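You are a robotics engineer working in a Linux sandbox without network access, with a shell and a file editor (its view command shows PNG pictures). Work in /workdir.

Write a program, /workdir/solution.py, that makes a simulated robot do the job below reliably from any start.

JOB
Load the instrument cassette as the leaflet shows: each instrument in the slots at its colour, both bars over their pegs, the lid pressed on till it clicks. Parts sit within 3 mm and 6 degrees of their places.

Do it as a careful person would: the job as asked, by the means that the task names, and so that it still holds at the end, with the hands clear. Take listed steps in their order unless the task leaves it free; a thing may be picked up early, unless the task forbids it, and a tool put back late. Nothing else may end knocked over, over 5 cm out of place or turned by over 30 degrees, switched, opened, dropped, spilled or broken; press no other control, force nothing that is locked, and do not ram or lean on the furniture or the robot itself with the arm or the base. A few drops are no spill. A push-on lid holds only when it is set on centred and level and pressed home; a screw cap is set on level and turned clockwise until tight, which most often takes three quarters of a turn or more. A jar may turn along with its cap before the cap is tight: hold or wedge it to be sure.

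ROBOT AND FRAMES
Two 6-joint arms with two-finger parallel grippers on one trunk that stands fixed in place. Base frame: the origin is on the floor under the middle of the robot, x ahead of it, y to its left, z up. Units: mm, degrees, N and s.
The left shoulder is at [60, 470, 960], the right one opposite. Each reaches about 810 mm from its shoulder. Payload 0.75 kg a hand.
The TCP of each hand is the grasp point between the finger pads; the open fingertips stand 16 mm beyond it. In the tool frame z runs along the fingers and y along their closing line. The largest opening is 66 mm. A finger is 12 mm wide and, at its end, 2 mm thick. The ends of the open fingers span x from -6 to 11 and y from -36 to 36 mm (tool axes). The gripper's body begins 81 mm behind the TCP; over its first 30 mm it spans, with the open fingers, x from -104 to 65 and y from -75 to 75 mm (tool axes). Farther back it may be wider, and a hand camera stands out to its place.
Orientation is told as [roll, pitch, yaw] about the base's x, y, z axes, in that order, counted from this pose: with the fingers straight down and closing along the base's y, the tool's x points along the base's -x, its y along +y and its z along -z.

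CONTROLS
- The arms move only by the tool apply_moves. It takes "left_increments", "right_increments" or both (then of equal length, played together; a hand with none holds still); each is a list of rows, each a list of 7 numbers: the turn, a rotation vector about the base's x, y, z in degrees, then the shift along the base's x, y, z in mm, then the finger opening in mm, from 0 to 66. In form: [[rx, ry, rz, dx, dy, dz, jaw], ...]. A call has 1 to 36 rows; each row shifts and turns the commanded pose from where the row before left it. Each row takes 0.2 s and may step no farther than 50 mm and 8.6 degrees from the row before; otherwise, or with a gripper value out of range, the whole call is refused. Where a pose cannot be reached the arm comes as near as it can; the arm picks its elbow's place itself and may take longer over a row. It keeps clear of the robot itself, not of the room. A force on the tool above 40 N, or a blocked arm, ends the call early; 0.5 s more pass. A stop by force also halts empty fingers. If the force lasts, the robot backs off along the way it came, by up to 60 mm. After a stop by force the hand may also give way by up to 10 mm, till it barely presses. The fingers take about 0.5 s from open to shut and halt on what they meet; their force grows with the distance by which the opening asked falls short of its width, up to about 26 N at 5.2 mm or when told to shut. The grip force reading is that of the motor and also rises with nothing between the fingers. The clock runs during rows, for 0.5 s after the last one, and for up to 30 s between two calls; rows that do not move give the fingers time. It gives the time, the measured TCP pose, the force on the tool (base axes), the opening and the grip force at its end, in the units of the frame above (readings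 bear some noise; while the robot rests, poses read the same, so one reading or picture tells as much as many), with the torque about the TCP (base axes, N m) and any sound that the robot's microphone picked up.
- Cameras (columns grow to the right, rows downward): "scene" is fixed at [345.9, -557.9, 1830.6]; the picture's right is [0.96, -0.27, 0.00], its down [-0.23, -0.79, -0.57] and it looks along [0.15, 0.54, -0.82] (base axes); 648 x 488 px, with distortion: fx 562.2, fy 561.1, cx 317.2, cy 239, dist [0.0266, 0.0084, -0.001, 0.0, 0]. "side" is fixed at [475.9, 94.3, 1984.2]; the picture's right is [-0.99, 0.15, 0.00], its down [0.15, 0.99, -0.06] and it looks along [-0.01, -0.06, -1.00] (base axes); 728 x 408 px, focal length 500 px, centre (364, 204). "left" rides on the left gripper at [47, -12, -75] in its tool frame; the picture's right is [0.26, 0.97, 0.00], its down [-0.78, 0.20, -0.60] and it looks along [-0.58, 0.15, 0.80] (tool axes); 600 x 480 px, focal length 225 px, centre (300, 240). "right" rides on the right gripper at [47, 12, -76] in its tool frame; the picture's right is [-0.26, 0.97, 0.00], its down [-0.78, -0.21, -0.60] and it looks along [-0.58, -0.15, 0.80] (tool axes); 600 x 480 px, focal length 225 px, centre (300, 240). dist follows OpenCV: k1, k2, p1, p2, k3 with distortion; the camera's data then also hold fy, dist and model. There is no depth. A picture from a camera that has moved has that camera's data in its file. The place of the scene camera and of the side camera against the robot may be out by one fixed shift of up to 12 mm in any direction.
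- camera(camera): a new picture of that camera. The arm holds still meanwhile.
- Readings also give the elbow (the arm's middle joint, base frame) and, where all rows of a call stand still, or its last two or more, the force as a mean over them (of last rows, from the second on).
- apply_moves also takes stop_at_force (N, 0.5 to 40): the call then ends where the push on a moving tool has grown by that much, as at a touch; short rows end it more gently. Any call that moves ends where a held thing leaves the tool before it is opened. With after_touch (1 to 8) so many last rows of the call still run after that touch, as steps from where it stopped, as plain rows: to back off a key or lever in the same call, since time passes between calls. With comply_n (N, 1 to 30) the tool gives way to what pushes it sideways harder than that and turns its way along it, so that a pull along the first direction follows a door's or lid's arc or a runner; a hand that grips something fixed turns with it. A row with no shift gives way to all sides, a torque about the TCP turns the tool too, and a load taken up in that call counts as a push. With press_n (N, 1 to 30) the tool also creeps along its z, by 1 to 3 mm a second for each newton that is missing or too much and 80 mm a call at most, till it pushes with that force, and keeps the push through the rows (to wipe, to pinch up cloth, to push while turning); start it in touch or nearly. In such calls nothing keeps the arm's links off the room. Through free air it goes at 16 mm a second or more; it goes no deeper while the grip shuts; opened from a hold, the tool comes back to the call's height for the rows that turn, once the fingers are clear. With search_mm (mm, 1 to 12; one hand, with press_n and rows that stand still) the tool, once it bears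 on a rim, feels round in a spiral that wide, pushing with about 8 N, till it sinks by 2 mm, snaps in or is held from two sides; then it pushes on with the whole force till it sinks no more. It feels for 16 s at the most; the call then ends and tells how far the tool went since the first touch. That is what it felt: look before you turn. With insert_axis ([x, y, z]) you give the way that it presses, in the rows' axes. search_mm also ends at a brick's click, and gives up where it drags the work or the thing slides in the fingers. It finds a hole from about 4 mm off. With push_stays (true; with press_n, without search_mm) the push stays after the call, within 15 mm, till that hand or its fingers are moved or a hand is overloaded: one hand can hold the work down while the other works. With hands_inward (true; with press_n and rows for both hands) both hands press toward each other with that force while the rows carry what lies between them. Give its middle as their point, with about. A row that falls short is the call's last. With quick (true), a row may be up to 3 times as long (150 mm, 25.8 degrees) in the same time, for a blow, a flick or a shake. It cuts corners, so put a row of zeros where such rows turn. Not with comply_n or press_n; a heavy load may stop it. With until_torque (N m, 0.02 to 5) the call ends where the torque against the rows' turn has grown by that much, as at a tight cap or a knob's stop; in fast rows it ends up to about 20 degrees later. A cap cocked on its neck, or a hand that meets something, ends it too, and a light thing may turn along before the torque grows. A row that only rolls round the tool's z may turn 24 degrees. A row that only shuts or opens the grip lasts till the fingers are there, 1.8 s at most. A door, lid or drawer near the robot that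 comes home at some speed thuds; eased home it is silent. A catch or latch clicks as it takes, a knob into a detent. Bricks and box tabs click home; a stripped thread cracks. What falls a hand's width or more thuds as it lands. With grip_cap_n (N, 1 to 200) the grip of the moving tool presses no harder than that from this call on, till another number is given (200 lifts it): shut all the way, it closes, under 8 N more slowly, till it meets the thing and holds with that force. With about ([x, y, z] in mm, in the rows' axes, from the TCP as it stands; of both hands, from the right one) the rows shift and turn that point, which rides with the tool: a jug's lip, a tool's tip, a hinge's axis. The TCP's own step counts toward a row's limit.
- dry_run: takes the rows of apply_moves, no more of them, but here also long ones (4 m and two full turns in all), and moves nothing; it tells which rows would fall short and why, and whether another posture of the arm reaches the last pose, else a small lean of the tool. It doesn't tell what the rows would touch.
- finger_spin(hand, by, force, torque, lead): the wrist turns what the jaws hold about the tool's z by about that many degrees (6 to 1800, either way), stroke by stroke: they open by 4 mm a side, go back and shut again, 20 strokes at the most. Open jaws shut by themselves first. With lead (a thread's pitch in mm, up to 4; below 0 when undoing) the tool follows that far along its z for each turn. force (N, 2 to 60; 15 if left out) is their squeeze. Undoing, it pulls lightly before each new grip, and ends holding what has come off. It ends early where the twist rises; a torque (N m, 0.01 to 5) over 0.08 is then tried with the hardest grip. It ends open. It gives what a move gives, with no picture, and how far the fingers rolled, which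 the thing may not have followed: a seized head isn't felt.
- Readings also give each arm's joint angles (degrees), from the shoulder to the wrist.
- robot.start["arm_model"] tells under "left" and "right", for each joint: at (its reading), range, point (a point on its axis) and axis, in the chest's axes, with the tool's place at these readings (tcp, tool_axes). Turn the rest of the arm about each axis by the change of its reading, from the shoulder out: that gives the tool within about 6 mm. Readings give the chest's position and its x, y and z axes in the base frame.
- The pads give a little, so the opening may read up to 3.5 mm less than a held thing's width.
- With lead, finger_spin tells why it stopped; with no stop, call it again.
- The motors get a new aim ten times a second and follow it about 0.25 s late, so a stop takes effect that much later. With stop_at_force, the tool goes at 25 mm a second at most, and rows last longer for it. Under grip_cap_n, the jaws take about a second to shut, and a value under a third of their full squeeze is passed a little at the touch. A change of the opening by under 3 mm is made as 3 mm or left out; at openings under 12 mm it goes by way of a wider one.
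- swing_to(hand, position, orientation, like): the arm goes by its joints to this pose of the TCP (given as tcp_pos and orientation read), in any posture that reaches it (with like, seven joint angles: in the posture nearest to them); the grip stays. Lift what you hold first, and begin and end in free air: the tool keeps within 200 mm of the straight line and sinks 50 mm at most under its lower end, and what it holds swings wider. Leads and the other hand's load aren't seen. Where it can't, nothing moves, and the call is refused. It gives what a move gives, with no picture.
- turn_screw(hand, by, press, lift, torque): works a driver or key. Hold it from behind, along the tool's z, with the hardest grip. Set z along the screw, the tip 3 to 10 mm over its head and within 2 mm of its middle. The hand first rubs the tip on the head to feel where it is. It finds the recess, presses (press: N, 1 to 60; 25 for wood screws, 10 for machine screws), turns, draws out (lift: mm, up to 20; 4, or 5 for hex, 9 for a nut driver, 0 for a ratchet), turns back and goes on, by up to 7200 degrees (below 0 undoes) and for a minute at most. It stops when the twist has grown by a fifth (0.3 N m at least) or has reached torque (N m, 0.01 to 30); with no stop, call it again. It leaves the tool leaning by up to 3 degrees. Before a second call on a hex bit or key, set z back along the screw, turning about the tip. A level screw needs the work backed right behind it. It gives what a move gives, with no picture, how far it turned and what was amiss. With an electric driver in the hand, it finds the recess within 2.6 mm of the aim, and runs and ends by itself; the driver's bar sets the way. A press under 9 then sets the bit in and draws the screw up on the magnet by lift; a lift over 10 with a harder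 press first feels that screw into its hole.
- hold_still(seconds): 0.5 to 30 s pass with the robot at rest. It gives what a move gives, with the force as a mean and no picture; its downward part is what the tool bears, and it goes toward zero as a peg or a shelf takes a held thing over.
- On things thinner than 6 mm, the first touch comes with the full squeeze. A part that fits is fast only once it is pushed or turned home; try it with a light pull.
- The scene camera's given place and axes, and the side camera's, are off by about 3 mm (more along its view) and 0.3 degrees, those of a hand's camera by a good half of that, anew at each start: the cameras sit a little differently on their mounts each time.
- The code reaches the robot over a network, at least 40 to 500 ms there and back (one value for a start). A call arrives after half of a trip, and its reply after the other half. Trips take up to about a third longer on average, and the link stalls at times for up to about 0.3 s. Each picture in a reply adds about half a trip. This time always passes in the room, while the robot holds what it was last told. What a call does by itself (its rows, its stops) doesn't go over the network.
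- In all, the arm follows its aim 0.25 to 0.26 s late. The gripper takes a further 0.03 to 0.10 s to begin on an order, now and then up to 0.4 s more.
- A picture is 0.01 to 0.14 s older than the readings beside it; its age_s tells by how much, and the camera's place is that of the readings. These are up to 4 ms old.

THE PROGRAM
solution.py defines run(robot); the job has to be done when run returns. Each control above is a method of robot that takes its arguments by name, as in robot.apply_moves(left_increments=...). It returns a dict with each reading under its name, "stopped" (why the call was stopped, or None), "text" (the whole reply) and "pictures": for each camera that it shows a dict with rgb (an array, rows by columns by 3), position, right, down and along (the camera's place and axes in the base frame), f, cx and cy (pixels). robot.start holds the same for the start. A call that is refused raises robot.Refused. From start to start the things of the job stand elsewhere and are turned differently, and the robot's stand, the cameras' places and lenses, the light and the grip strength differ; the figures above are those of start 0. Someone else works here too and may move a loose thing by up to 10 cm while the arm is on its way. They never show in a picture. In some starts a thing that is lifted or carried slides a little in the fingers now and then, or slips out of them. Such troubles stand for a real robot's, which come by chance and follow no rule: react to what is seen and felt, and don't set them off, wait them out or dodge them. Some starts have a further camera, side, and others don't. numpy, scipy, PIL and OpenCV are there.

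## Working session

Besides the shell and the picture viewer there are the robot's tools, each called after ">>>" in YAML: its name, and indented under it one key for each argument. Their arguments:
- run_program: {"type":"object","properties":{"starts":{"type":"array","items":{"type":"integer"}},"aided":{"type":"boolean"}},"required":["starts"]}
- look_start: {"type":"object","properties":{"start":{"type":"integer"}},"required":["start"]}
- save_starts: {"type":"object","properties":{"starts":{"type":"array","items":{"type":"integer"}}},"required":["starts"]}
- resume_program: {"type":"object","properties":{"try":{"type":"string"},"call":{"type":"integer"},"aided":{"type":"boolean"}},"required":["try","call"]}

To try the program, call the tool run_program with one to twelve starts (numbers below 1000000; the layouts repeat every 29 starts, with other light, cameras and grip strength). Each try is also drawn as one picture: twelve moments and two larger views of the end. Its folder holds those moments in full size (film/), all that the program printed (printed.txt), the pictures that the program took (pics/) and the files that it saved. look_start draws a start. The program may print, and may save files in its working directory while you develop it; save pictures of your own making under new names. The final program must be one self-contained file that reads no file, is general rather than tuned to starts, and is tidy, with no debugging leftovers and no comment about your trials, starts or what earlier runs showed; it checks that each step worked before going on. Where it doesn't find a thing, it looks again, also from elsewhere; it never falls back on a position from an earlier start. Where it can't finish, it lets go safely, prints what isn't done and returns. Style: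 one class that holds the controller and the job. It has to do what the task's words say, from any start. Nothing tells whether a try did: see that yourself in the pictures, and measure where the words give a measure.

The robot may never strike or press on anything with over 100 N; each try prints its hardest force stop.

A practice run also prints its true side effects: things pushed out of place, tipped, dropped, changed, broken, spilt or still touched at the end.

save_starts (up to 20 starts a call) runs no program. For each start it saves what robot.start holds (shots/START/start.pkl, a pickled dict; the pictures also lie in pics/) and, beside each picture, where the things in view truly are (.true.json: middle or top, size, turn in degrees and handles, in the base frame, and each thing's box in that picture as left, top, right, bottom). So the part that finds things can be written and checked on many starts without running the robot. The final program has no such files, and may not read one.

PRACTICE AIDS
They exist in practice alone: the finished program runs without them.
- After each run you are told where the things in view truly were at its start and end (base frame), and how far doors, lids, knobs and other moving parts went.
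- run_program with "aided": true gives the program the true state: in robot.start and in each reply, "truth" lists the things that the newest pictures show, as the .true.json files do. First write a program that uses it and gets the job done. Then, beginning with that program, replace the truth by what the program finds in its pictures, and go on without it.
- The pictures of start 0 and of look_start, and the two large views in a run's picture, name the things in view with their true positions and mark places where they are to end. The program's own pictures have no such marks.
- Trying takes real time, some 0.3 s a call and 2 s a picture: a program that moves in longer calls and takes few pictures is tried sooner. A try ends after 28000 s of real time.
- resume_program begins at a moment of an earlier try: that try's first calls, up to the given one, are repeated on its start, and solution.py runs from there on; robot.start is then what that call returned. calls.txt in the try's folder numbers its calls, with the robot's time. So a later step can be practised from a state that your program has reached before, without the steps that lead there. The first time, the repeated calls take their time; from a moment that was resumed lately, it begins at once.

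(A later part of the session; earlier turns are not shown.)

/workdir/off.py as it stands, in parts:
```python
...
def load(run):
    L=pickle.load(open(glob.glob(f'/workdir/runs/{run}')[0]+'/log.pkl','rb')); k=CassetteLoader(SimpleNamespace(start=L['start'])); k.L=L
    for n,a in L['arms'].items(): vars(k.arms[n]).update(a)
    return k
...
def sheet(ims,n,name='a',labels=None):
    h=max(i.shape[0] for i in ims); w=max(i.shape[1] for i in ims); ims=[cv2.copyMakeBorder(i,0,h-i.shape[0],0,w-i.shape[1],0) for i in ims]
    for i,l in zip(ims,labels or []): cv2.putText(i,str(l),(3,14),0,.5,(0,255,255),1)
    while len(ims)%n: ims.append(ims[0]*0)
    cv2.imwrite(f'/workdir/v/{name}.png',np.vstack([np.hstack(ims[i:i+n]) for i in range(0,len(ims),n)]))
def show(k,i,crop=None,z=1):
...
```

```bash
cd /workdir && cat src/f_job.py; cat src/debug.py src/x_fly.py
```

```text
    # ---------------------------------------------------------------- choosing a grip

    @staticmethod
    def tipped(part):
        """Whether the part is a bar that lies on its side."""
        return part.kind == "bar" and part.pose[2, 1] > 0.85

    @staticmethod
    def squared(part, held, across):
        """The part's pose in the hand once the fingers have closed on it along its axis across."""
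        if part.kind == "instrument":
            square = np.cross(held[:3, 0], unit(held[:3, 0] * (1, 0, 1)))
        else:
            square = np.cross(held[:3, across], (0, np.sign(held[1, across]), 0))
        square *= np.degrees(np.arcsin(length(square))) / max(length(square), 1e-9)
        held = shift(*PAD) @ turn(*square) @ shift(*-PAD) @ held
        if part.kind == "bar" and across == 1:
            held = held @ shift(z=part.half[1] * np.sin(np.radians(abs(square @ held[:3, 0]))))
        held[1, 3] = 0.0
        return held

    def new_grip(self, part, side, offset, lean, roll, skew, depth):
        """The tool in the part's frame, and the part in the hand."""
        tool = turn(z=side) @ shift(offset) @ self.posture(skew, lean, roll) @ shift(*-PAD)
        tool = shift(z=-depth - carry(tool, BLADE[:2])[:, 2].min()) @ tool
        across = 0 if side % 180 else 1
        if self.tipped(part):
            tool, across = turn(x=-90) @ tool, 2
        return SimpleNamespace(tool=tool, held=self.squared(part, inverse(tool), across), across=across, offset=offset,
                               width=2 * part.half[across], jaw=None, extra=0.15 * (abs(roll) + abs(skew)))

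    def reaches(self, arm, tool):
        """Joint readings for the pose if the arm can come down to it from above, or None."""
        q = self.solve(arm, shift(z=20) @ tool, spare=3)
        return None if q is None else self.solve(arm, tool, q, spare=3)

    def goals(self, arm, part):
        """Where to put the part, each with a cost: its place, or else a stop from which to take it anew.

        A bar stops across a corner of the rim; if it lies on its side, leaning so that it settles flat.
        The lid stops askew on the rim, for the left hand to take it on from the right one.
        """
        home = self.cassette @ part.home
        if part.kind == "instrument":
            return [(abs(roll), home @ turn(x=roll)) for roll in (0, 10, -10, 20, -20)]
        goals, stops = [(0, home), (0, home @ turn(z=180))], []
        if part.kind == "bar":
            stops = [(25, self.cassette @ turn(z=corner) @ shift(60, 0, RIM[2] + part.half[2]) @ turn(z=angle))
                     for corner in (45, 135, 225, 315) for angle in (90, -90)]
            if self.tipped(part):
                goals = []
                stops = [(cost, stop @ shift(z=2) @ turn(x=roll)) for cost, stop in stops for roll in (38, 142)]
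        elif arm is self.right:
            outward = heading(home[:3, 3] - carry(arm.base, arm.points[1]))
            for short, quarter, askew in product((15, 35, 55, 70), (0, 90, 180, 270), (15, -15)):
                angle = outward + quarter + askew
                turns = wrapped(angle - heading(part.pose[:, 0])), wrapped(angle - heading(home[:, 0]), 180)
                stops.append((10 + short / 8 + abs(turns[0]) / 30 + abs(turns[1]) / 10,
                              shift(*home[:3, 3] + carry(turn(z=outward), (-short, 0, 5))) @ turn(z=angle)))
        return goals + [(cost, stop) for cost, stop in stops if length((stop - part.pose)[:3, 3]) > 40]

    def plan(self, part):
        """The arm, grip and goal that cost least of those within reach and clear of everything, if any.

        A narrow opening costs more, and most if a finger's heel may brush the rim or its tip a neighbour.
        """
        options = []
        for arm in self.arms.values():
            outward = part.pose[:3, 3] - carry(arm.base, arm.points[1])
            if length(outward) > 850:
                continue
            for side, offset, lean, roll, skew, depth in product(
                    (0, 180, 90, 270) if part.kind == "lid" else (0, 180), GRIP_OFFSETS[part.kind],
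                    (30, 22, 36, 41, 45, 12), (0, -6, 6, -13, 13, -20, 20), (0, -8, 8, -16, 16, -24, 24),
                    TIP_DEPTHS[part.kind]):
                facing = np.cos(np.radians(side + heading(part.pose[:, 0]) - heading(outward)))
                cost = (6 * (arm is self.right) + (side % 180 != 0) * (12 + 4 * abs(skew)) + 40 * (facing < -0.2)
                        + 0.25 * abs(offset - GRIP_OFFSETS[part.kind][0]) + 0.3 * abs(lean - 30)
                        + (roll ** 2 + skew ** 2) / 25 + 0.2 * abs(roll) + 0.4 * abs(skew) - 4 * depth
                        + 6 * part.missed.count((arm.name, offset)))
                options.append((cost, arm, (side, offset, lean, roll, skew, depth)))
        best = np.inf, (None, None, None)
        for cost, arm, option in sorted(options, key=lambda option: option[0]):
            if cost >= best[0]:
                break
            grip = self.new_grip(part, *option)
            tool = part.pose @ grip.tool
            first = self.reaches(arm, tool)
            if first is None:
                continue
            for slack, heel, least, risk in OPENINGS:
                grip.jaw = min(grip.width + grip.extra + slack, 66.0)
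                if (cost + risk < best[0]
                        and self.clearance(tool, (grip.jaw, grip.width), part, part.pose, heel) > least):
                    break
            else:
                continue
            for detour, goal in self.goals(arm, part):
                tool = shift(z=DROP[part.kind]) @ goal @ inverse(grip.held)
                last = self.reaches(arm, tool) if cost + risk + detour < best[0] else None
                if (last is not None and abs(last[5] - first[5]) < 150
                        and self.clearance(tool, (grip.width + 4,), part, goal) > 0.5):
                    best = cost + risk + detour, (arm, grip, inverse(self.cassette) @ goal)
        return best[1]

    # ---------------------------------------------------------------- handling

    def still_there(self, arm, part, within, leeway):
        """Look at the part again. False if it isn't where the grip was planned."""
        before = part.pose
        if not self.spot(self.look(arm), part, before, 30, rolls=(0, 90) if part.kind == "bar" else (0,)):
            self.survey([part])
            return False
        step = gap(part.pose, before) / leeway
        return length(step[:2]) < within and abs(step[2]) < 2 * within and length(step[3:]) < 6

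    def pick(self, arm, part, grip, leeway):
        """Take the part and lift it. False if it turned out to lie elsewhere; leeway scales how far off that is."""
        self.take_over(arm)
        self.travel(arm, part.pose @ grip.tool, min(grip.jaw + 8, 66))
        if not self.still_there(arm, part, 6, leeway):
            return False
        rise = part.half[2] + TIP_DEPTHS[part.kind][0] + 4
        self.move(arm, self.above(arm, part.pose @ grip.tool, rise))
        if not self.still_there(arm, part, 3, leeway):
            return False
        self.set_jaw(arm, grip.jaw, rest=1)
        goal, points = part.pose @ grip.tool, PAD + np.outer((20, -20), inverse(grip.tool)[:3, 0])
        for _ in range(3):
            self.settle(arm, self.above(arm, goal, rise), points, 1.0, 3.0)
            if self.lower(arm, goal, points) < 4:
                self.settle(arm, goal, points, 1.5, 6.0, tries=2)
                if self.lower(arm, goal, points) < 2.5 and self.settle(arm, goal, points, 2.8, 9.0, tries=0):
                    self.set_jaw(arm, 0)
                    break
        if arm.jaw or not grip.width - 4.5 < arm.width < 1.1 * grip.width + grip.extra:
            part.missed.append((arm.name, grip.offset))
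            raise RuntimeError("the fingers didn't get hold of it")
        arm.load, arm.held = part, self.squared(part, inverse(self.tool(arm)) @ part.pose, grip.across)
        arm.source = self.lifted(arm, self.tool(arm), 14)
        self.move(arm, arm.source, stride=8)
        return True

    def check_load(self, arm):
        """See how the load sits in the hand; tells whether the cassette was seen too."""
        view = self.look(arm)
        if arm.width < 5 or not self.spot_in_hand(arm, view):
            raise RuntimeError("it isn't in the hand as it should be")
        return view.shows_floor

    def insert(self, arm, goal):
        """Lower the load to the goal (in the cassette's frame); where it lands on something, try again."""
        part, kind = arm.load, arm.load.kind
        closing = kind == "lid" and length((goal - part.home)[:3, 3]) < 1

        def target(rise=0.0, along=0.0):
            return self.cassette @ shift(z=rise) @ goal @ shift(along) @ inverse(arm.held)

        self.travel(arm, target())
        if not self.check_load(arm) and kind != "lid":
            self.find_cassette_again(arm)
            self.travel(arm, target())
        self.move(arm, self.raised(arm, target(), 8))
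        for attempt, along in enumerate(NUDGES[kind]):
            if closing and attempt == 2:
                self.find_cassette_again(self.other(arm))
                self.take_over(arm)
                self.travel(arm, target())
            self.move(arm, self.above(arm, target(0, along), HOVER[kind] + 2))
            self.check_load(arm)
            ends = carry(arm.held, [(SPAN[kind], 0, 0), (-SPAN[kind], 0, 0)])
            self.settle(arm, self.above(arm, target(0, along), HOVER[kind]), ends, AIM[kind], 2.5, tries=12)
            if self.lower(arm, target(DROP[kind], along), ends) < ENTERED[kind] + min(attempt, 3) / 2:
                if kind == "instrument":
                    self.settle(arm, target(DROP[kind]), ends, 1.1, 5.0, tries=3)
                if not closing or self.press(arm):
                    return

    def let_go(self, arm):
        """Open the fingers just enough, draw them back if one lies under the load, and rise."""
        if arm.load is not None:
            arm.load.pose, arm.load = self.tool(arm) @ arm.held, None
        self.set_jaw(arm, min(max(arm.width + 7, arm.jaw), 66))
        if abs(self.tool(arm)[2, 1]) > 0.4:
            self.move(arm, self.lifted(arm, self.tool(arm) @ shift(z=-20), 0), stride=8)
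        self.hoist(arm, 15)
        self.move(arm, self.raised(arm, self.tool(arm)), stride=14)

    def make_room(self, part):
        """Take the cassette by its wall and slide it a little away from a part that lies too near to be gripped."""
        arm, points = self.left, carry(inverse(self.cassette) @ part.pose, part.hull)
        spot = min(points, key=lambda point: np.abs(point[:2]).max())
        place = carry(self.cassette @ turn(z=90 * round(heading(spot) / 90)), (-15, 0, 0))
        if self.over_cassette(part.pose) or np.max(np.abs(spot[:2]) - RIM[:2]) > 60 or length(place) > 38:
            raise RuntimeError("there is no way to grip it")
        tool = self.cassette @ shift(0, RIM[1] - 1.5, RIM[2] - 8) @ self.posture(0, 30) @ shift(*-PAD)
        self.take_over(arm)
        self.travel(arm, tool, 20)
        self.move(arm, tool, stride=10)
        self.set_jaw(arm, 0)
        tool = shift(*place - self.cassette[:3, 3]) @ self.tool(arm)
        for _ in range(2):
            self.move(arm, tool, stride=6)
        self.let_go(arm)
        self.find_cassette_again(arm)

    def set_back(self, arm):
        """Lower the load to where it was taken from."""
        self.take_over(arm)
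        self.travel(arm, arm.source)
        self.move(arm, self.lifted(arm, arm.source, 0))
        self.lower(arm, shift(z=-13) @ arm.source, [PAD])

    def recover(self):
        """Free the hands after a mishap."""
        for arm in self.arms.values():
            if arm.aim is None or (arm.parked and arm.load is None):
                continue
            self.send(arm, [], rest=3)
            try:
                if arm.load is not None and arm.width > 5 and not self.clicked:
                    self.set_back(arm)
            finally:
                self.let_go(arm)

    # ---------------------------------------------------------------- the job

    def misplacement(self, part):
        """Sideways distance, height and turn of the part from its place."""
        pose = inverse(self.cassette) @ part.pose
        step = pose[:3, 3] - part.home[:3, 3]
        return length(step[:2]), step[2], abs(wrapped(heading(pose[:, 0]) - heading(part.home[:, 0]), 180))

    def in_place(self, part):
        aside, height, turned = self.misplacement(part)
        if part.kind == "lid":
            return self.clicked and aside < 6 and height < 3
        return aside < 2.2 and -6 < height < 2.5 and turned < 3

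    def judge(self, part):
        """Note whether the part lies in its place; if it seems not to, a closer look decides."""
        if part.kind != "lid" and not self.in_place(part):
            view = self.look_from_above(self.left, part.pose[:3, 3], 85 + part.half[0], row=135)
            if view is not None:
                self.spot(view, part, part.pose, 30)
        part.done = self.in_place(part)

    def inspect(self, arm, parts):
        """Look at the parts from above and judge them."""
        middle = np.mean([part.pose[:3, 3] for part in parts], 0)
        view = self.look_from_above(arm, middle, 190, row=125) or self.look(arm)
        for part in parts:
            part.done = False
            if not self.spot(view, part, part.pose, 30):
                self.survey([part])
            self.judge(part)

    def load(self, part):
        """Bring the part to its place, and again if a look shows that it didn't get there."""
        upset = False
        for attempt in range(14):
            try:
                if upset:
                    self.recover()
                    self.survey([part])
                    self.judge(part)
                    upset = False
                if part.done or self.clicked:
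                    return
                arm, grip, goal = self.plan(part)
                if arm is None:
                    self.make_room(part)
                elif self.pick(arm, part, grip, leeway=1 + attempt // 5):
                    self.insert(arm, goal)
                    self.let_go(arm)
                    self.inspect(arm, [part])
            except (RuntimeError, self.robot.Refused) as trouble:
                print("%s: %s" % (part.name, trouble))
                upset = True
        if not part.done:
            raise RuntimeError("giving up on the " + part.name)

    def prepare(self):
        """Find the cassette, calibrate both arms on it and find all parts."""
        self.park(self.right)
        self.find_cassette()
        for part in self.parts[:6]:
            part.home = shift(0, self.slots[part.colour], SLOT_Z)
        for part, side in zip(self.parts[6:8], (1, -1)):
            part.home = shift(side * COMB_X, 0, BAR_Z) @ turn(z=-90)
        self.parts[-1].home = shift(z=LID_Z) @ inverse(PLATE)
        for arm in (self.right, self.left):
            self.take_over(arm)
            self.study_floor(arm)
        self.survey(self.parts)
        for part in self.parts[:-1]:
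            x, top = SUPPORTS[part.kind]
            self.supports += [(part.pose @ shift(side * x), (4, 16.5, top)) for side in (1, -1)]

    def load_layer(self, parts):
        """Load the parts, and see that they all lie right before anything goes on top of them."""
        for _ in range(3):
            for part in parts:
                if not part.done:
                    self.load(part)
            self.inspect(self.left, parts)
            if all(part.done for part in parts):
                return
        raise RuntimeError("some parts couldn't be put in their places")

    def withdraw(self):
        """Let go of everything and take both arms out of the way."""
        for _ in range(3):
            try:
                self.recover()
                self.take_over(self.left)
                self.take_over(self.right)
                return
            except (RuntimeError, self.robot.Refused) as trouble:
                print(trouble)

    def run(self):
        try:
            self.prepare()
            self.load_layer(self.parts[:6])
            self.load_layer(self.parts[6:8])
            self.load(self.parts[8])
        except (RuntimeError, self.robot.Refused) as trouble:
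            print(trouble)
        self.withdraw()
        undone = [part.name for part in self.parts if not part.done]
        print("Not in place: " + ", ".join(undone) if undone else "The cassette is loaded and closed.")


import pickle, traceback, time
np.set_printoptions(linewidth=200, precision=2, suppress=True)
def p6(T): return np.round(np.append(T[:3,3], [np.degrees(np.arcsin(T[2,1])), np.degrees(np.arcsin(T[2,0])), heading(T[:,0])]), 1)
class Dbg(CassetteLoader):
    def __init__(s, robot):
        s.V = []; s.M = []; s.calls = 0; s.tag = ''; s.truth = None; s.f = open('log.txt', 'w'); s.last_holes = s.last_floor = s.last_fit = None
        super().__init__(robot)
    def log(s, *a): print('%3d' % s.calls, *a, file=s.f, flush=True)
    def say(s, *a): s.log(*a); print(*a)
    def accept(s, reply):
        super().accept(reply); s.calls += 1
        extra = [l for l in reply.get('text', '').split('\n') if l and not l.startswith(('left', 'right', 'chest', 'time'))]
        if reply['stopped'] or any('heard' in l and 'snap' not in l for l in extra): s.say('   !!', s.calls, reply['stopped'], '|', extra)
        elif extra: s.log('   text', extra)
    def snap(s, name):
        r = s.robot.camera(camera=name); s.calls += 1; v = s.new_view(name, r['pictures'][name]); s.truth = r.get('truth')
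        a = s.arms.get(name)
        s.V.append(dict(name=name, tag=s.tag, pic=dict(r['pictures'][name], rgb=cv2.imencode('.png', np.asarray(r['pictures'][name]['rgb'], np.uint8), [cv2.IMWRITE_PNG_COMPRESSION, 2])[1]), truth=s.truth, call=s.calls, pose=v.pose, q=a and a.q, width=a and a.width, mount=a and a.mount, tools={k: s.tool(b) for k, b in s.arms.items()},
                        cassette=s.cassette, held=a and a.held, load=a and a.load and a.load.name, parts={p.name: p.pose for p in s.parts}, fits=[]))
        v.index = len(s.V) - 1
        return v
    def sight_floor(s, arm, view):
        s.last_holes = s.last_floor = None; c = s.cassette; e = super().sight_floor(arm, view)
        s.log('    floor v%d' % view.index, arm.name[0], s.last_holes, s.last_floor, 'mount', gap(arm.mount, arm.given_mount)[:3])
        s.V[view.index]['pose'] = view.pose; s.V[view.index]['cassette'] = s.cassette
        if c is not s.cassette: (s.say if length((c - s.cassette)[:3, 3]) > 4 else s.log)('  CASSETTE MOVED', p6(s.cassette))
        return e
    def follow(s, arm, path):
        a = (s.calls, arm.name, arm.q, arm.side, arm.aim, arm.bias, path[-1], len(path)); super().follow(arm, path)
        s.M.append(a + (arm.q, arm.side, arm.aim))
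    def spot(s, view, part, near, radius, rises=(0,), rolls=(0,)):
        s.last_fit = s.last_holes = None; ok = super().spot(view, part, near, radius, rises, rolls[::-1])
        s.log('   spot v%d' % view.index, part.name, ok and p6(inverse(s.cassette) @ part.pose), s.last_fit and (s.last_fit[0], s.free_fit[3:5]) or s.last_holes)
        s.V[view.index]['fits'].append((part.name, part.pose if ok else None))
        return ok
    def spot_in_hand(s, arm, view):
        s.last_fit = s.last_holes = None; h = arm.held; ok = super().spot_in_hand(arm, view)
        s.log('   hand v%d' % view.index, ok, 'change', gap(inverse(h) @ arm.held, np.eye(4)), 'at', p6(inverse(s.cassette) @ s.tool(arm) @ arm.held), 'w', arm.width, s.last_fit and (s.last_fit[0], s.free_fit[:5]) or s.last_holes)
        s.V[view.index]['fits'].append((arm.load.name, s.tool(arm) @ arm.held if ok else None))
        return ok
    def plan(s, part):
        t = time.time(); arm, grip, goal = r = super().plan(part)
        if arm is None: s.log('NO PLAN', part.name, round(time.time() - t, 1)); return r
        z = grip.tool[:3, 2]
        s.log('PLAN', part.name, arm.name, 'z', z, 'y', grip.tool[:3, 1], 'off', round(carry(grip.tool, PAD)[0], 1), 'jaw', round(grip.jaw, 1), 'goal', p6(goal), round(time.time() - t, 1)); s.tag = part.name
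        return r
    def settle(s, arm, goal, points, across, height, tries=6):
        e = lambda: (carry(s.tool(arm), points) - carry(goal, points)).ravel()
        e0 = e(); c = s.calls; ok = super().settle(arm, goal, points, across, height, tries)
        s.log('   settle', ok, s.calls - c, e0.round(1), '->', e().round(1), 'F', s.reply.get(arm.name + '_wrist_force'))
        return ok
    def lower(s, arm, goal, points):
        c = s.calls; r = super().lower(arm, goal, points)
        s.log('   lower', round(r, 1), s.calls - c, (carry(s.tool(arm), points) - carry(goal, points)).ravel().round(1), 'F', s.reply.get(arm.name + '_wrist_force'))
        return r
    def send(s, arm, aims, rest=2, **o):
        super().send(arm, aims, rest, **o)
        if s.pressing: s.log('    push', s.reply.get(arm.name + '_wrist_force'), s.reply.get(arm.name + '_moment'), p6(inverse(s.cassette) @ s.tool(arm) @ arm.held), s.reply.get('heard'))
    pressing = False
    def press(s, arm):
        s.pressing = True
        try: return super().press(arm)
        finally: s.pressing = False
    def checkpoint(s):
        pickle.dump({k: v for k, v in vars(s).items() if k not in ('robot', 'f', 'V', 'M', 'reply', 'truth', 'last_fit') and not callable(v)}, open('ck_%d.pkl' % s.calls, 'wb'))
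    def set_jaw(s, arm, opening, rest=4, **o):
        super().set_jaw(arm, opening, rest, **o)
        if rest > 2: s.log('   jaw', round(opening, 1), arm.width, s.reply.get(arm.name + '_grip_force'))
    def load(s, part):
        c = s.calls; n = len(s.V); s.checkpoint()
        try: super().load(part)
        finally: (s.log if part.done and len(s.V) - n < 6 else s.say)(('ok' if part.done else 'FAILED'), part.name[:3], '%.1f %.1f' % s.misplacement(part)[:2], 'c%d' % c, 'p%d' % (len(s.V) - n))
    def dump(s):
        pickle.dump(dict(V=s.V, M=s.M, slots=s.slots, start={k: v for k, v in s.robot.start.items()}, arms={k: vars(a) for k, a in s.arms.items()}), open('log.pkl', 'wb'))
class Resumed:
    def __init__(s, robot, start): s._r = robot; s.start = start
    def __getattr__(s, n): return getattr(s._r, n)
RESUME = None
def run(robot):
    if RESUME:
        folder = '/workdir/runs/' + RESUME[0]
        k = Dbg(Resumed(robot, pickle.load(open(folder + '/log.pkl', 'rb'))['start']))
        vars(k).update(pickle.load(open(folder + '/ck_%d.pkl' % RESUME[1], 'rb')))
    else: k = Dbg(robot)
    try: body(k)
    except Exception: print('CRASH'); traceback.print_exc(file=k.f); raise SystemExit(1)
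    finally: k.dump()
class Loose:
    def __init__(s, robot): s._r = robot; s.on = False
    def __getattr__(s, n): return getattr(s._r, n)
    def apply_moves(s, **o):
        if s.on:
            s.on = False; (key, rows), = o.items()
            o = {key: [r[:6] + [30.0 if i >= len(rows) - 4 else r[6]] for i, r in enumerate(rows)]}
        return s._r.apply_moves(**o)
W, N = [1] * 6 + [2.2, 2.2, 2.2], 4
def body(k):
    rng = np.random.default_rng(int(np.asarray(k.robot.start['pictures']['left']['rgb']).sum()) % 100000)
    names = [p.name for p in k.parts]; w = np.array(W, float)
    drops = set(rng.choice(names, N, replace=False, p=w / w.sum()))
    if RESUME: k.prepare = lambda: None; drops = set()
    k.robot = Loose(k.robot); insert, send, recover = k.insert, k.send, k.recover; fuse = []
    def insert2(arm, goal):
        if arm.load.name in drops:
            drops.remove(arm.load.name); end = (k.cassette @ goal @ inverse(arm.held))[:2, 3]
            fuse[:] = end, max(14, length(k.tool(arm)[:2, 3] - end) * rng.uniform(0.05, 0.95))
        try: insert(arm, goal)
        finally: fuse.clear()
    def send2(arm, aims, rest=2):
        hit = [i for i, a in enumerate(aims) if fuse and arm.load and length((arm.base @ k.chain(arm, a + arm.offsets)[0])[:2, 3] - fuse[0]) < fuse[1]]
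        if not hit: return send(arm, aims, rest)
        fuse.clear(); k.robot.on = True
        try: send(arm, aims[:hit[0] + 2], 2)
        finally: k.say('DROP', arm.load.name[:3], p6(k.tool(arm) @ arm.held)[[0, 1, 2, 5]].round(), 'c%d' % k.calls)
        k.set_jaw(arm, 0)
        raise RuntimeError('')
    def recover2():
        k.checkpoint(); recover()
    k.insert, k.send, k.recover = insert2, send2, recover2
    k.run()
_print = print
def print(*a, **o):
    if not str(a[0]).endswith(': '): _print(*a, **o)
```

```bash
cd /workdir && cat off.py u6.py u38.py u39.py; ls runs | tail -30
```

```text
from core import *
import pickle,glob,sys
np.set_printoptions(linewidth=200,precision=2,suppress=True)
def load(run):
    L=pickle.load(open(glob.glob(f'/workdir/runs/{run}')[0]+'/log.pkl','rb')); k=CassetteLoader(SimpleNamespace(start=L['start'])); k.L=L
    for n,a in L['arms'].items(): vars(k.arms[n]).update(a)
    return k
def view(k,i,final=False):
    d=k.L['V'][i]; a=k.arms.get(d['name']); m=a and a.mount
    if a: a.q,a.width=d['q'],d['width']
    if np.ndim(d['pic']['rgb'])<3: d['pic']['rgb']=cv2.imdecode(d['pic']['rgb'],1)
    v=k.new_view(d['name'],d['pic']); v.index=i; v.tag=d['tag']; v.truth=d['truth']
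    if not final: v.pose=d['pose']
    return v
def img(v,gain=True):
    im=v.rgb[:,:,::-1]; im=im*(235/np.percentile(im,99) if gain else 1); return np.ascontiguousarray(im.clip(0,255).astype(np.uint8))
def pts(im,uv,col=(0,0,255),r=1,k=1,o=(0,0)):
    for p in np.reshape(uv,(-1,2)):
        if np.abs(p).max()<5000: cv2.circle(im,tuple(np.round(((p-o+.5)*k-.5)*16).astype(int)),int(r*16),col,-1,cv2.LINE_AA,4)
def sheet(ims,n,name='a',labels=None):
    h=max(i.shape[0] for i in ims); w=max(i.shape[1] for i in ims); ims=[cv2.copyMakeBorder(i,0,h-i.shape[0],0,w-i.shape[1],0) for i in ims]
    for i,l in zip(ims,labels or []): cv2.putText(i,str(l),(3,14),0,.5,(0,255,255),1)
    while len(ims)%n: ims.append(ims[0]*0)
    cv2.imwrite(f'/workdir/v/{name}.png',np.vstack([np.hstack(ims[i:i+n]) for i in range(0,len(ims),n)]))
def show(k,i,crop=None,z=1):
    v=view(k,i); im=img(v); d=k.L['V'][i]; P={p.name:p for p in k.parts}
    o=np.array(crop[:2]) if crop else np.zeros(2)
    if crop: im=im[crop[1]:crop[3],crop[0]:crop[2]]
    im=cv2.resize(im,None,fx=z,fy=z,interpolation=cv2.INTER_CUBIC)
    for n,T in d.get('fits',[]):
        if T is not None: cv2.polylines(im,[cv2.convexHull((((project(v,carry(T,P[n].hull))-o+.5)*z-.5)*16).astype(np.int32))],True,(0,0,255),1,cv2.LINE_AA,4)
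    pts(im,project(v,carry(d['cassette'],[(x,y,27.5) for x in(34,-34) for y in(79,-79)])),(0,255,0),1.5,z,o)
    return im
from off import *
k=load(sys.argv[1]); I=list(map(int,sys.argv[2:]))
sheet([show(k,i) for i in I],3,labels=I)
from off import *
import json
from PIL import Image
def p6(T): return np.round(np.append(T[:3,3], [np.degrees(np.arcsin(T[2,1])), np.degrees(np.arcsin(T[2,0])), heading(T[:,0])]), 1)
k=load('043_start366'); k.slots=k.L['slots']
for p in k.parts[:6]: p.home=shift(0,k.slots[p.colour],SLOT_Z); p.done=True
C=shift(463,106,913.5)@turn(z=10)
def V(n,w):
    d=json.load(open(f'runs/042_start366/pics/{n}_left.json')); d['rgb']=np.array(Image.open(f'runs/042_start366/pics/{n}_left.png').convert('RGB'))
    k.left.width=w; v=k.new_view('left',d)
    v.pose=inverse(C)@frame([d[x] for x in('right','down','along')],d['position'])
    marks={p.colour:carry(p.home,np.outer(np.linspace(-.85,.85,8),p.half*(1,0,0))) for p in k.parts[:6]}
    f=k.fit_holes(v,np.eye(4),15,FLOOR_HOLES,marks,walled=True)
    if f: v.pose=inverse(f[1])@v.pose
    v.ok=bool(f)
    return v
if __name__=='__main__':
    bar=k.parts[6]; k.parts[7].pose=inverse(C)@shift(607,124,921)@turn(z=-80)
    print('truth',p6(inverse(C)@shift(526,173,945)@turn(z=-74)))
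    v=V(296,66); k.spot(v,bar,shift(60,50,10)@turn(z=-90),240,(0,-11,13,26)); print(296,v.ok,p6(bar.pose))
    for n in (298,304,306,308,310,313,315,317,319,321,323,325,328,330):
        v=V(n,66 if n==298 else 34); b=bar.pose
        ok=k.spot(v,bar,bar.pose,30,rolls=(0,) if n==298 else (90,0)); print(n,v.ok,ok,p6(bar.pose),gap(bar.pose,b).round(1), k.last_fit[0], k.free_fit)
from off import *
import core_old
from multiprocessing import Pool
cv2.setNumThreads(1)
def job(run):
    k=load(run); o=core_old.CassetteLoader(SimpleNamespace(start=k.L['start'])); out=[]; n=0
    for i,d in enumerate(k.L['V']):
        if d['load']: continue
        for name,T in d['fits']:
            b=d['parts'][name]
            if b is None: continue
            far=T is not None and length((T-b)[:2,3])>27
            v=view(k,i); R=[]
            for s in (o,k):
                for p in s.parts: p.pose=d['parts'][p.name]
                p=[p for p in s.parts if p.name==name][0]
                ok=s.spot(v,p,shift(*b[:2,3],10)@turn(z=heading(b[:,0])),240,(0,-11,13,26)) if far else s.spot(v,p,b,30)
                R.append(p.pose if ok else None)
            n+=1
            if (R[0] is None)!=(R[1] is None): out.append((run,i,name,far,'old' if R[1] is None else 'new','only'))
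            elif R[0] is not None:
                g=gap(R[1],R[0])
                if length(g[:2])>1.2+far or abs(g[2])>2.5+2*far or length(g[3:])>2.5: out.append((run,i,name,far,g.round(1)))
    return n,out
if __name__=='__main__':
    runs=[r.split('/')[1] for p in sys.argv[1:] for r in sorted(glob.glob('runs/'+p))]
    with Pool(4) as P: R=P.map(job,runs,1)
    print(sum(r[0] for r in R))
    for r in R:
        for x in r[1]: print(*x)
042_start364
042_start365
042_start366
042_start367
042_start368
042_start369
042_start370
042_start371
043_start366
043_start367
044_start406
044_start407
044_start408
044_start409
044_start410
044_start411
044_start412
044_start413
045_start414
045_start415
045_start416
045_start417
046_start418
046_start419
046_start420
046_start421
046_start422
046_start423
046_start424
046_start425
```

```bash
cd /workdir && grep -n "DROP\|FAILED\|giving" runs/046_start418/log.txt runs/046_start424/log.txt runs/046_start419/log.txt; grep "spot v" runs/046_start418/log.txt | grep bar | sed 's/array//; s/  */ /g' | cut -c1-140 | head -50
```

```text
runs/046_start418/log.txt:35: 47 DROP gre [ 2. 40. 61.  0.] c47
runs/046_start418/log.txt:80:109 DROP red [  1. 217.  56.   0.] c109
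runs/046_start418/log.txt:215:257 DROP fir [ 48.   1.  53. -90.] c257
runs/046_start418/log.txt:326:453 FAILED fir 56.8 -18.0 c242 p32
runs/046_start424/log.txt:60: 83 DROP red [ 2. 74. 52.  0.] c83
runs/046_start424/log.txt:122:149 DROP ora [  4. -57.  50.   0.] c149
runs/046_start424/log.txt:248:305 DROP sec [  9.   4.  54. -89.] c305
runs/046_start424/log.txt:365:490 FAILED sec 116.8 3.8 c284 p34
runs/046_start419/log.txt:37: 57 DROP gre [ 0. 20. 58. -0.] c57
runs/046_start419/log.txt:82:111 DROP red [  3. 119.  57.   0.] c111
runs/046_start419/log.txt:342:519 FAILED fir 299.1 -24.5 c248 p35
 33 spot v11 first bar [145.5 192.8 7. 0. 0. -90. ] ((315, 315, 340, -0.0, 1), ([ 0.02, -0.35]))
 33 spot v11 second bar False None
 35 spot v12 second bar [145.4 -7. 7.1 0. 0. -90. ] ((314, 278, 340, 0.02, 1), ([ 0.27, -0.14]))
247 spot v53 first bar [142.7 207.3 7.6 0. -0. -90.3] ((339, 336, 340, 0.03, 1), ([0.02, 0.86]))
249 spot v54 first bar [142.6 207.6 7.6 0. -0. -90.3] ((336, 331, 340, 0.03, 1), ([0.1, 0.9]))
268 spot v55 first bar [ 65.6 43.8 -1. 0. -0. -88.1] ((162, 159, 196, -1.91, 0), ([3.16, 2.33]))
270 spot v56 first bar [ 72.4 39. -1. -0. -0. -90.9] ((280, 190, 340, 0.51, 0), ([-1.37, 7.87]))
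275 spot v57 first bar False None
280 spot v58 first bar [ 71.6 37. 1.6 0. -0. -78.8] ((259, 245, 299, -1.74, 0), ([2.8 , 2.22]))
285 spot v59 first bar False None
291 spot v60 first bar [ 73.1 56.6 -1.9 -0. -2.5 -79.5] ((300, 275, 340, -1.37, 1), ([1.85, 2.63]))
296 spot v61 first bar [ 51.7 58. -1.9 90. -0. -74.9] ((213, 162, 261, 1.09, 0), ([2.01, 6.66]))
298 spot v62 first bar [ 60.9 53.4 -1.9 -0. -0. -76.4] ((196, 156, 223, -0.14, 0), ([-0.66, 4.44]))
300 spot v63 first bar [ 51.3 50.3 -1.9 90. -0. -74.1] ((177, 134, 242, 1.14, 0), ([2.3, 7. ]))
302 spot v64 first bar [ 58.8 44.7 -1.9 -0. -0. -74. ] ((200, 163, 235, -0.38, 0), ([-1.03, 5.44]))
304 spot v65 first bar [ 57.2 41.5 -1.9 -0. -0. -73.2] ((249, 173, 299, -0.83, 0), ([ 0.16, 12.09]))
306 spot v66 first bar [ 55.5 40. -1.9 0. -0. -73.7] ((190, 138, 242, 0.27, 0), ([1.01, 8.93]))
329 spot v67 first bar [ 64.7 36.9 -1. 0. -0. -75.7] ((214, 209, 248, -1.85, 0), ([3.16, 1.65]))
331 spot v68 first bar [ 73.6 29.6 -1. 0.1 -5.3 -76.2] ((283, 262, 340, 0.07, 0), ([1.04, 6.07]))
336 spot v69 first bar False None
341 spot v70 first bar [ 54.8 48.3 -4.6 -0. -0. -72.6] ((277, 245, 340, -1.35, 1), ([-3.45, 0.71]))
346 spot v71 first bar [ 53.3 42.2 -4.6 0. -0. -71.1] ((232, 162, 270, 0.9, 0), ([2.14, 8.04]))
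348 spot v72 first bar [ 49.4 43.5 -4.6 0. -0. -71.7] ((163, 127, 223, 0.68, 0), ([2.26, 7.9 ]))
376 spot v73 first bar [ 65.2 50. -5.5 0. -0. -73.6] ((289, 230, 340, -1.78, 1), ([2.58, 1.57]))
378 spot v74 first bar [ 60.7 67.9 -4.9 -0. -0. -74.4] ((290, 184, 340, 0.16, 1), ([-0.58, 7.65]))
383 spot v75 first bar False None
388 spot v76 first bar [ 65.6 54.1 -1. 0. 0. -49.5] ((284, 277, 340, -1.51, 0), ([-0.29, -1.13]))
393 spot v77 first bar [ 65.2 40.9 -1. -0. -0. -49.6] ((264, 206, 283, -0.45, 0), ([-0.23, 5.04]))
395 spot v78 first bar [ 65.6 37.6 -1. 0. -0. -50.3] ((229, 199, 284, 1.71, 0), ([3.34, 1.87]))
427 spot v79 first bar [ 74.3 37.9 -1. -0. 0. -52.6] ((267, 250, 340, -1.3, 1), ([-3.14, -1.95]))
429 spot v80 first bar [ 84.7 48.5 -1. -0. 0. -52.7] ((251, 230, 320, 1.31, 0), ([-2. , -1.52]))
434 spot v81 first bar False None
439 spot v82 first bar [ 67.8 50.2 5.5 0. 0. -52.7] ((281, 269, 340, -1.51, 0), ([ 0.07, -0.51]))
444 spot v83 first bar [ 63.2 49.4 5.5 -0. -0. -52.8] ((188, 149, 211, -0.11, 0), ([-0.33, 0.13]))
446 spot v84 first bar [ 62.6 49.1 5.5 0. -0. -52.8] ((151, 116, 172, 1.32, 0), ([2.47, 2.69]))
```

```bash
cd /workdir && grep "spot v" runs/046_start424/log.txt | grep bar | sed 's/array//; s/  */ /g' | cut -c1-140 | head -60; nproc
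```

```text
 39 spot v11 first bar [145.5 192.7 6.9 0. 0. -90. ] ((314, 308, 340, -0.03, 1), ([0.06, 0.08]))
 39 spot v11 second bar False None
 41 spot v12 second bar [144.8 -6.3 12.5 0. 0. -90.1] ((305, 280, 340, -1.8, 1), ([ 2.28, -2.34]))
243 spot v53 first bar [145. 190.8 8.8 -0. -0. -90. ] ((340, 340, 340, 0.0, 1), ([-0.08, 0.19]))
245 spot v54 first bar [145.2 190.8 8.9 -0. -0. -90. ] ((338, 338, 340, -0.04, 1), ([-0.06, 0.12]))
284 spot v59 first bar [ 34.2 0.1 22.4 0. -0. -90.3] ((340, 253, 340, -0.15, 1), ([0.98, 0.44]))
289 spot v60 second bar [145.1 -7.9 8.6 0. -0. -90. ] ((340, 340, 340, 0.09, 1), ([0.07, 0.08]))
291 spot v61 second bar [145.2 -8. 8.6 0. 0. -90. ] ((340, 340, 340, 0.06, 1), ([ 0.14, -0.03]))
315 spot v62 second bar [ 75.8 -5.5 31.9 -0. -2.3 -92.2] ((303, 204, 340, -1.56, 1), ([1.88, 3.31]))
317 spot v63 second bar [ 77.3 -4.9 29.6 0. -0. -93.2] ((296, 210, 340, -2.19, 1), ([4.58, 1.52]))
322 spot v64 second bar [ 78.7 -3.8 21.8 0. -3.1 -92.3] ((333, 323, 340, -0.21, 1), ([-0.05, 3.01]))
324 spot v65 second bar [ 78.5 -4.1 21.6 -0. -3.3 -92.3] ((332, 319, 340, -0.46, 1), ([-2. , 0.32]))
341 spot v66 second bar [ 80. -2.8 20.7 0. -0. -92.8] ((311, 255, 340, -0.71, 1), ([1.61, 2.1 ]))
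343 spot v67 second bar [ 77.9 -4.4 28.7 4.9 -0. -93. ] ((303, 229, 340, -1.76, 1), ([5.1 , 0.89]))
348 spot v68 second bar [ 78.4 -7. 26.6 87.7 -2.3 -92.2] ((298, 232, 340, -1.63, 1), ([5.19, 3.44]))
358 spot v69 second bar [ 84.5 -11.6 1. 0. -0. -92.9] ((311, 252, 340, -0.81, 1), ([2.08, 3.36]))
360 spot v70 second bar [ 86.1 -22.2 1. 0. -0. -93.1] ((261, 249, 340, -0.47, 0), ([0.72, 1.56]))
365 spot v71 second bar False None
370 spot v72 second bar [ 81.8 -10.8 -1. -0. -0. -92.5] ((215, 205, 238, -0.64, 0), ([0.95, 1.03]))
376 spot v73 second bar [ 79.1 -3.7 21.6 0. -2.7 -92.3] ((334, 293, 340, -0.0, 1), ([1.05, 3.63]))
378 spot v74 second bar [ 77.2 -5.4 27.7 -0. -1.1 -92.7] ((319, 229, 340, -1.37, 1), ([5.71, 0.31]))
384 spot v75 second bar [ 77.7 -4. 29.7 0. -0. -93. ] ((301, 249, 340, -1.23, 1), ([1.7 , 2.17]))
386 spot v76 second bar [ 77.1 -5.6 27.5 0. -1.4 -92.6] ((307, 221, 340, -0.49, 1), ([2.06, 4.71]))
391 spot v77 second bar [ 78.4 -3.9 27.5 0. -0. -92.4] ((252, 198, 260, -1.07, 0), ([-1.21, 2.57]))
393 spot v78 second bar [ 77.6 -4.7 27.5 -1.4 0. -92.6] ((243, 190, 252, -0.39, 0), ([6.06, 2.29]))
421 spot v79 second bar [ 88. -10.5 -1. -0. 0. -90.3] ((224, 213, 241, -0.32, 0), ([ 0.66, -0.42]))
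423 spot v80 second bar False ((115, 53, 340, 0.19, 0), ([0.1 , 0.15]))
429 spot v81 second bar [ 83.2 -3. 19. -0. -0. -90.1] ((325, 322, 340, 0.29, 1), ([0.21, 1.85]))
431 spot v82 second bar [ 77.8 -8.7 40.7 0.1 4.1 -91.6] ((291, 244, 340, 0.6, 1), ([-1.72, -4.17]))
436 spot v83 second bar [ 83.4 -9. 32.8 -0. -0. -89.9] ((294, 265, 340, -0.75, 1), ([-0.43, 4.71]))
438 spot v84 second bar [ 83.3 -8.5 27. -0. -3.1 -90.1] ((308, 281, 340, -1.17, 1), ([0.43, 3.26]))
453 spot v85 second bar [ 83.1 -4.1 27.2 0. 0. -90.4] ((314, 299, 340, -0.26, 1), ([ 1.37, -1.64]))
455 spot v86 second bar [ 83.2 -4.5 26.4 -0. -0. -90. ] ((318, 227, 340, 0.52, 1), ([-1.05, 2.45]))
461 spot v87 second bar [ 88.6 -11. -1. -0. 0. -90.2] ((240, 233, 271, -0.32, 0), ([ 0.68, -1.03]))
463 spot v88 second bar [ 93.2 -10.8 -1. -0. 0. -90. ] ((204, 173, 340, 1.14, 0), ([ 0.46, -0.14]))
468 spot v89 second bar [ 79.4 -14.4 15.9 84.8 -5.2 -91.1] ((276, 262, 340, -0.97, 0), ([-0.71, 6.25]))
477 spot v90 second bar [ 84. -3.3 18.8 -0. 0. -90.2] ((262, 259, 280, -0.24, 0), ([ 0.51, -0.31]))
479 spot v91 second bar [ 82.9 -6.7 27.2 0. -2.7 -89. ] ((315, 232, 340, 0.26, 1), ([-0.82, 2.92]))
484 spot v92 second bar [ 83.2 -4.4 27.2 0. 0. -90.1] ((155, 114, 155, -0.41, 0), ([ 1.27, -2.5 ]))
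486 spot v93 second bar [ 82.7 -4.7 27.3 -0. -0. -90.2] ((140, 114, 140, 0.7, 0), ([-2.06, 0.27]))
2
```

```bash
cd /workdir && cat > u42.py <<'E'
from off import *
k=load(sys.argv[1]); I=list(map(int,sys.argv[2:]))
sheet([show(k,i,(100,20,500,260),1.6) for i in I],3,labels=I)
E
python3 u42.py 046_start424 63 64 67 73 74 75
```

```text
(no output)
```

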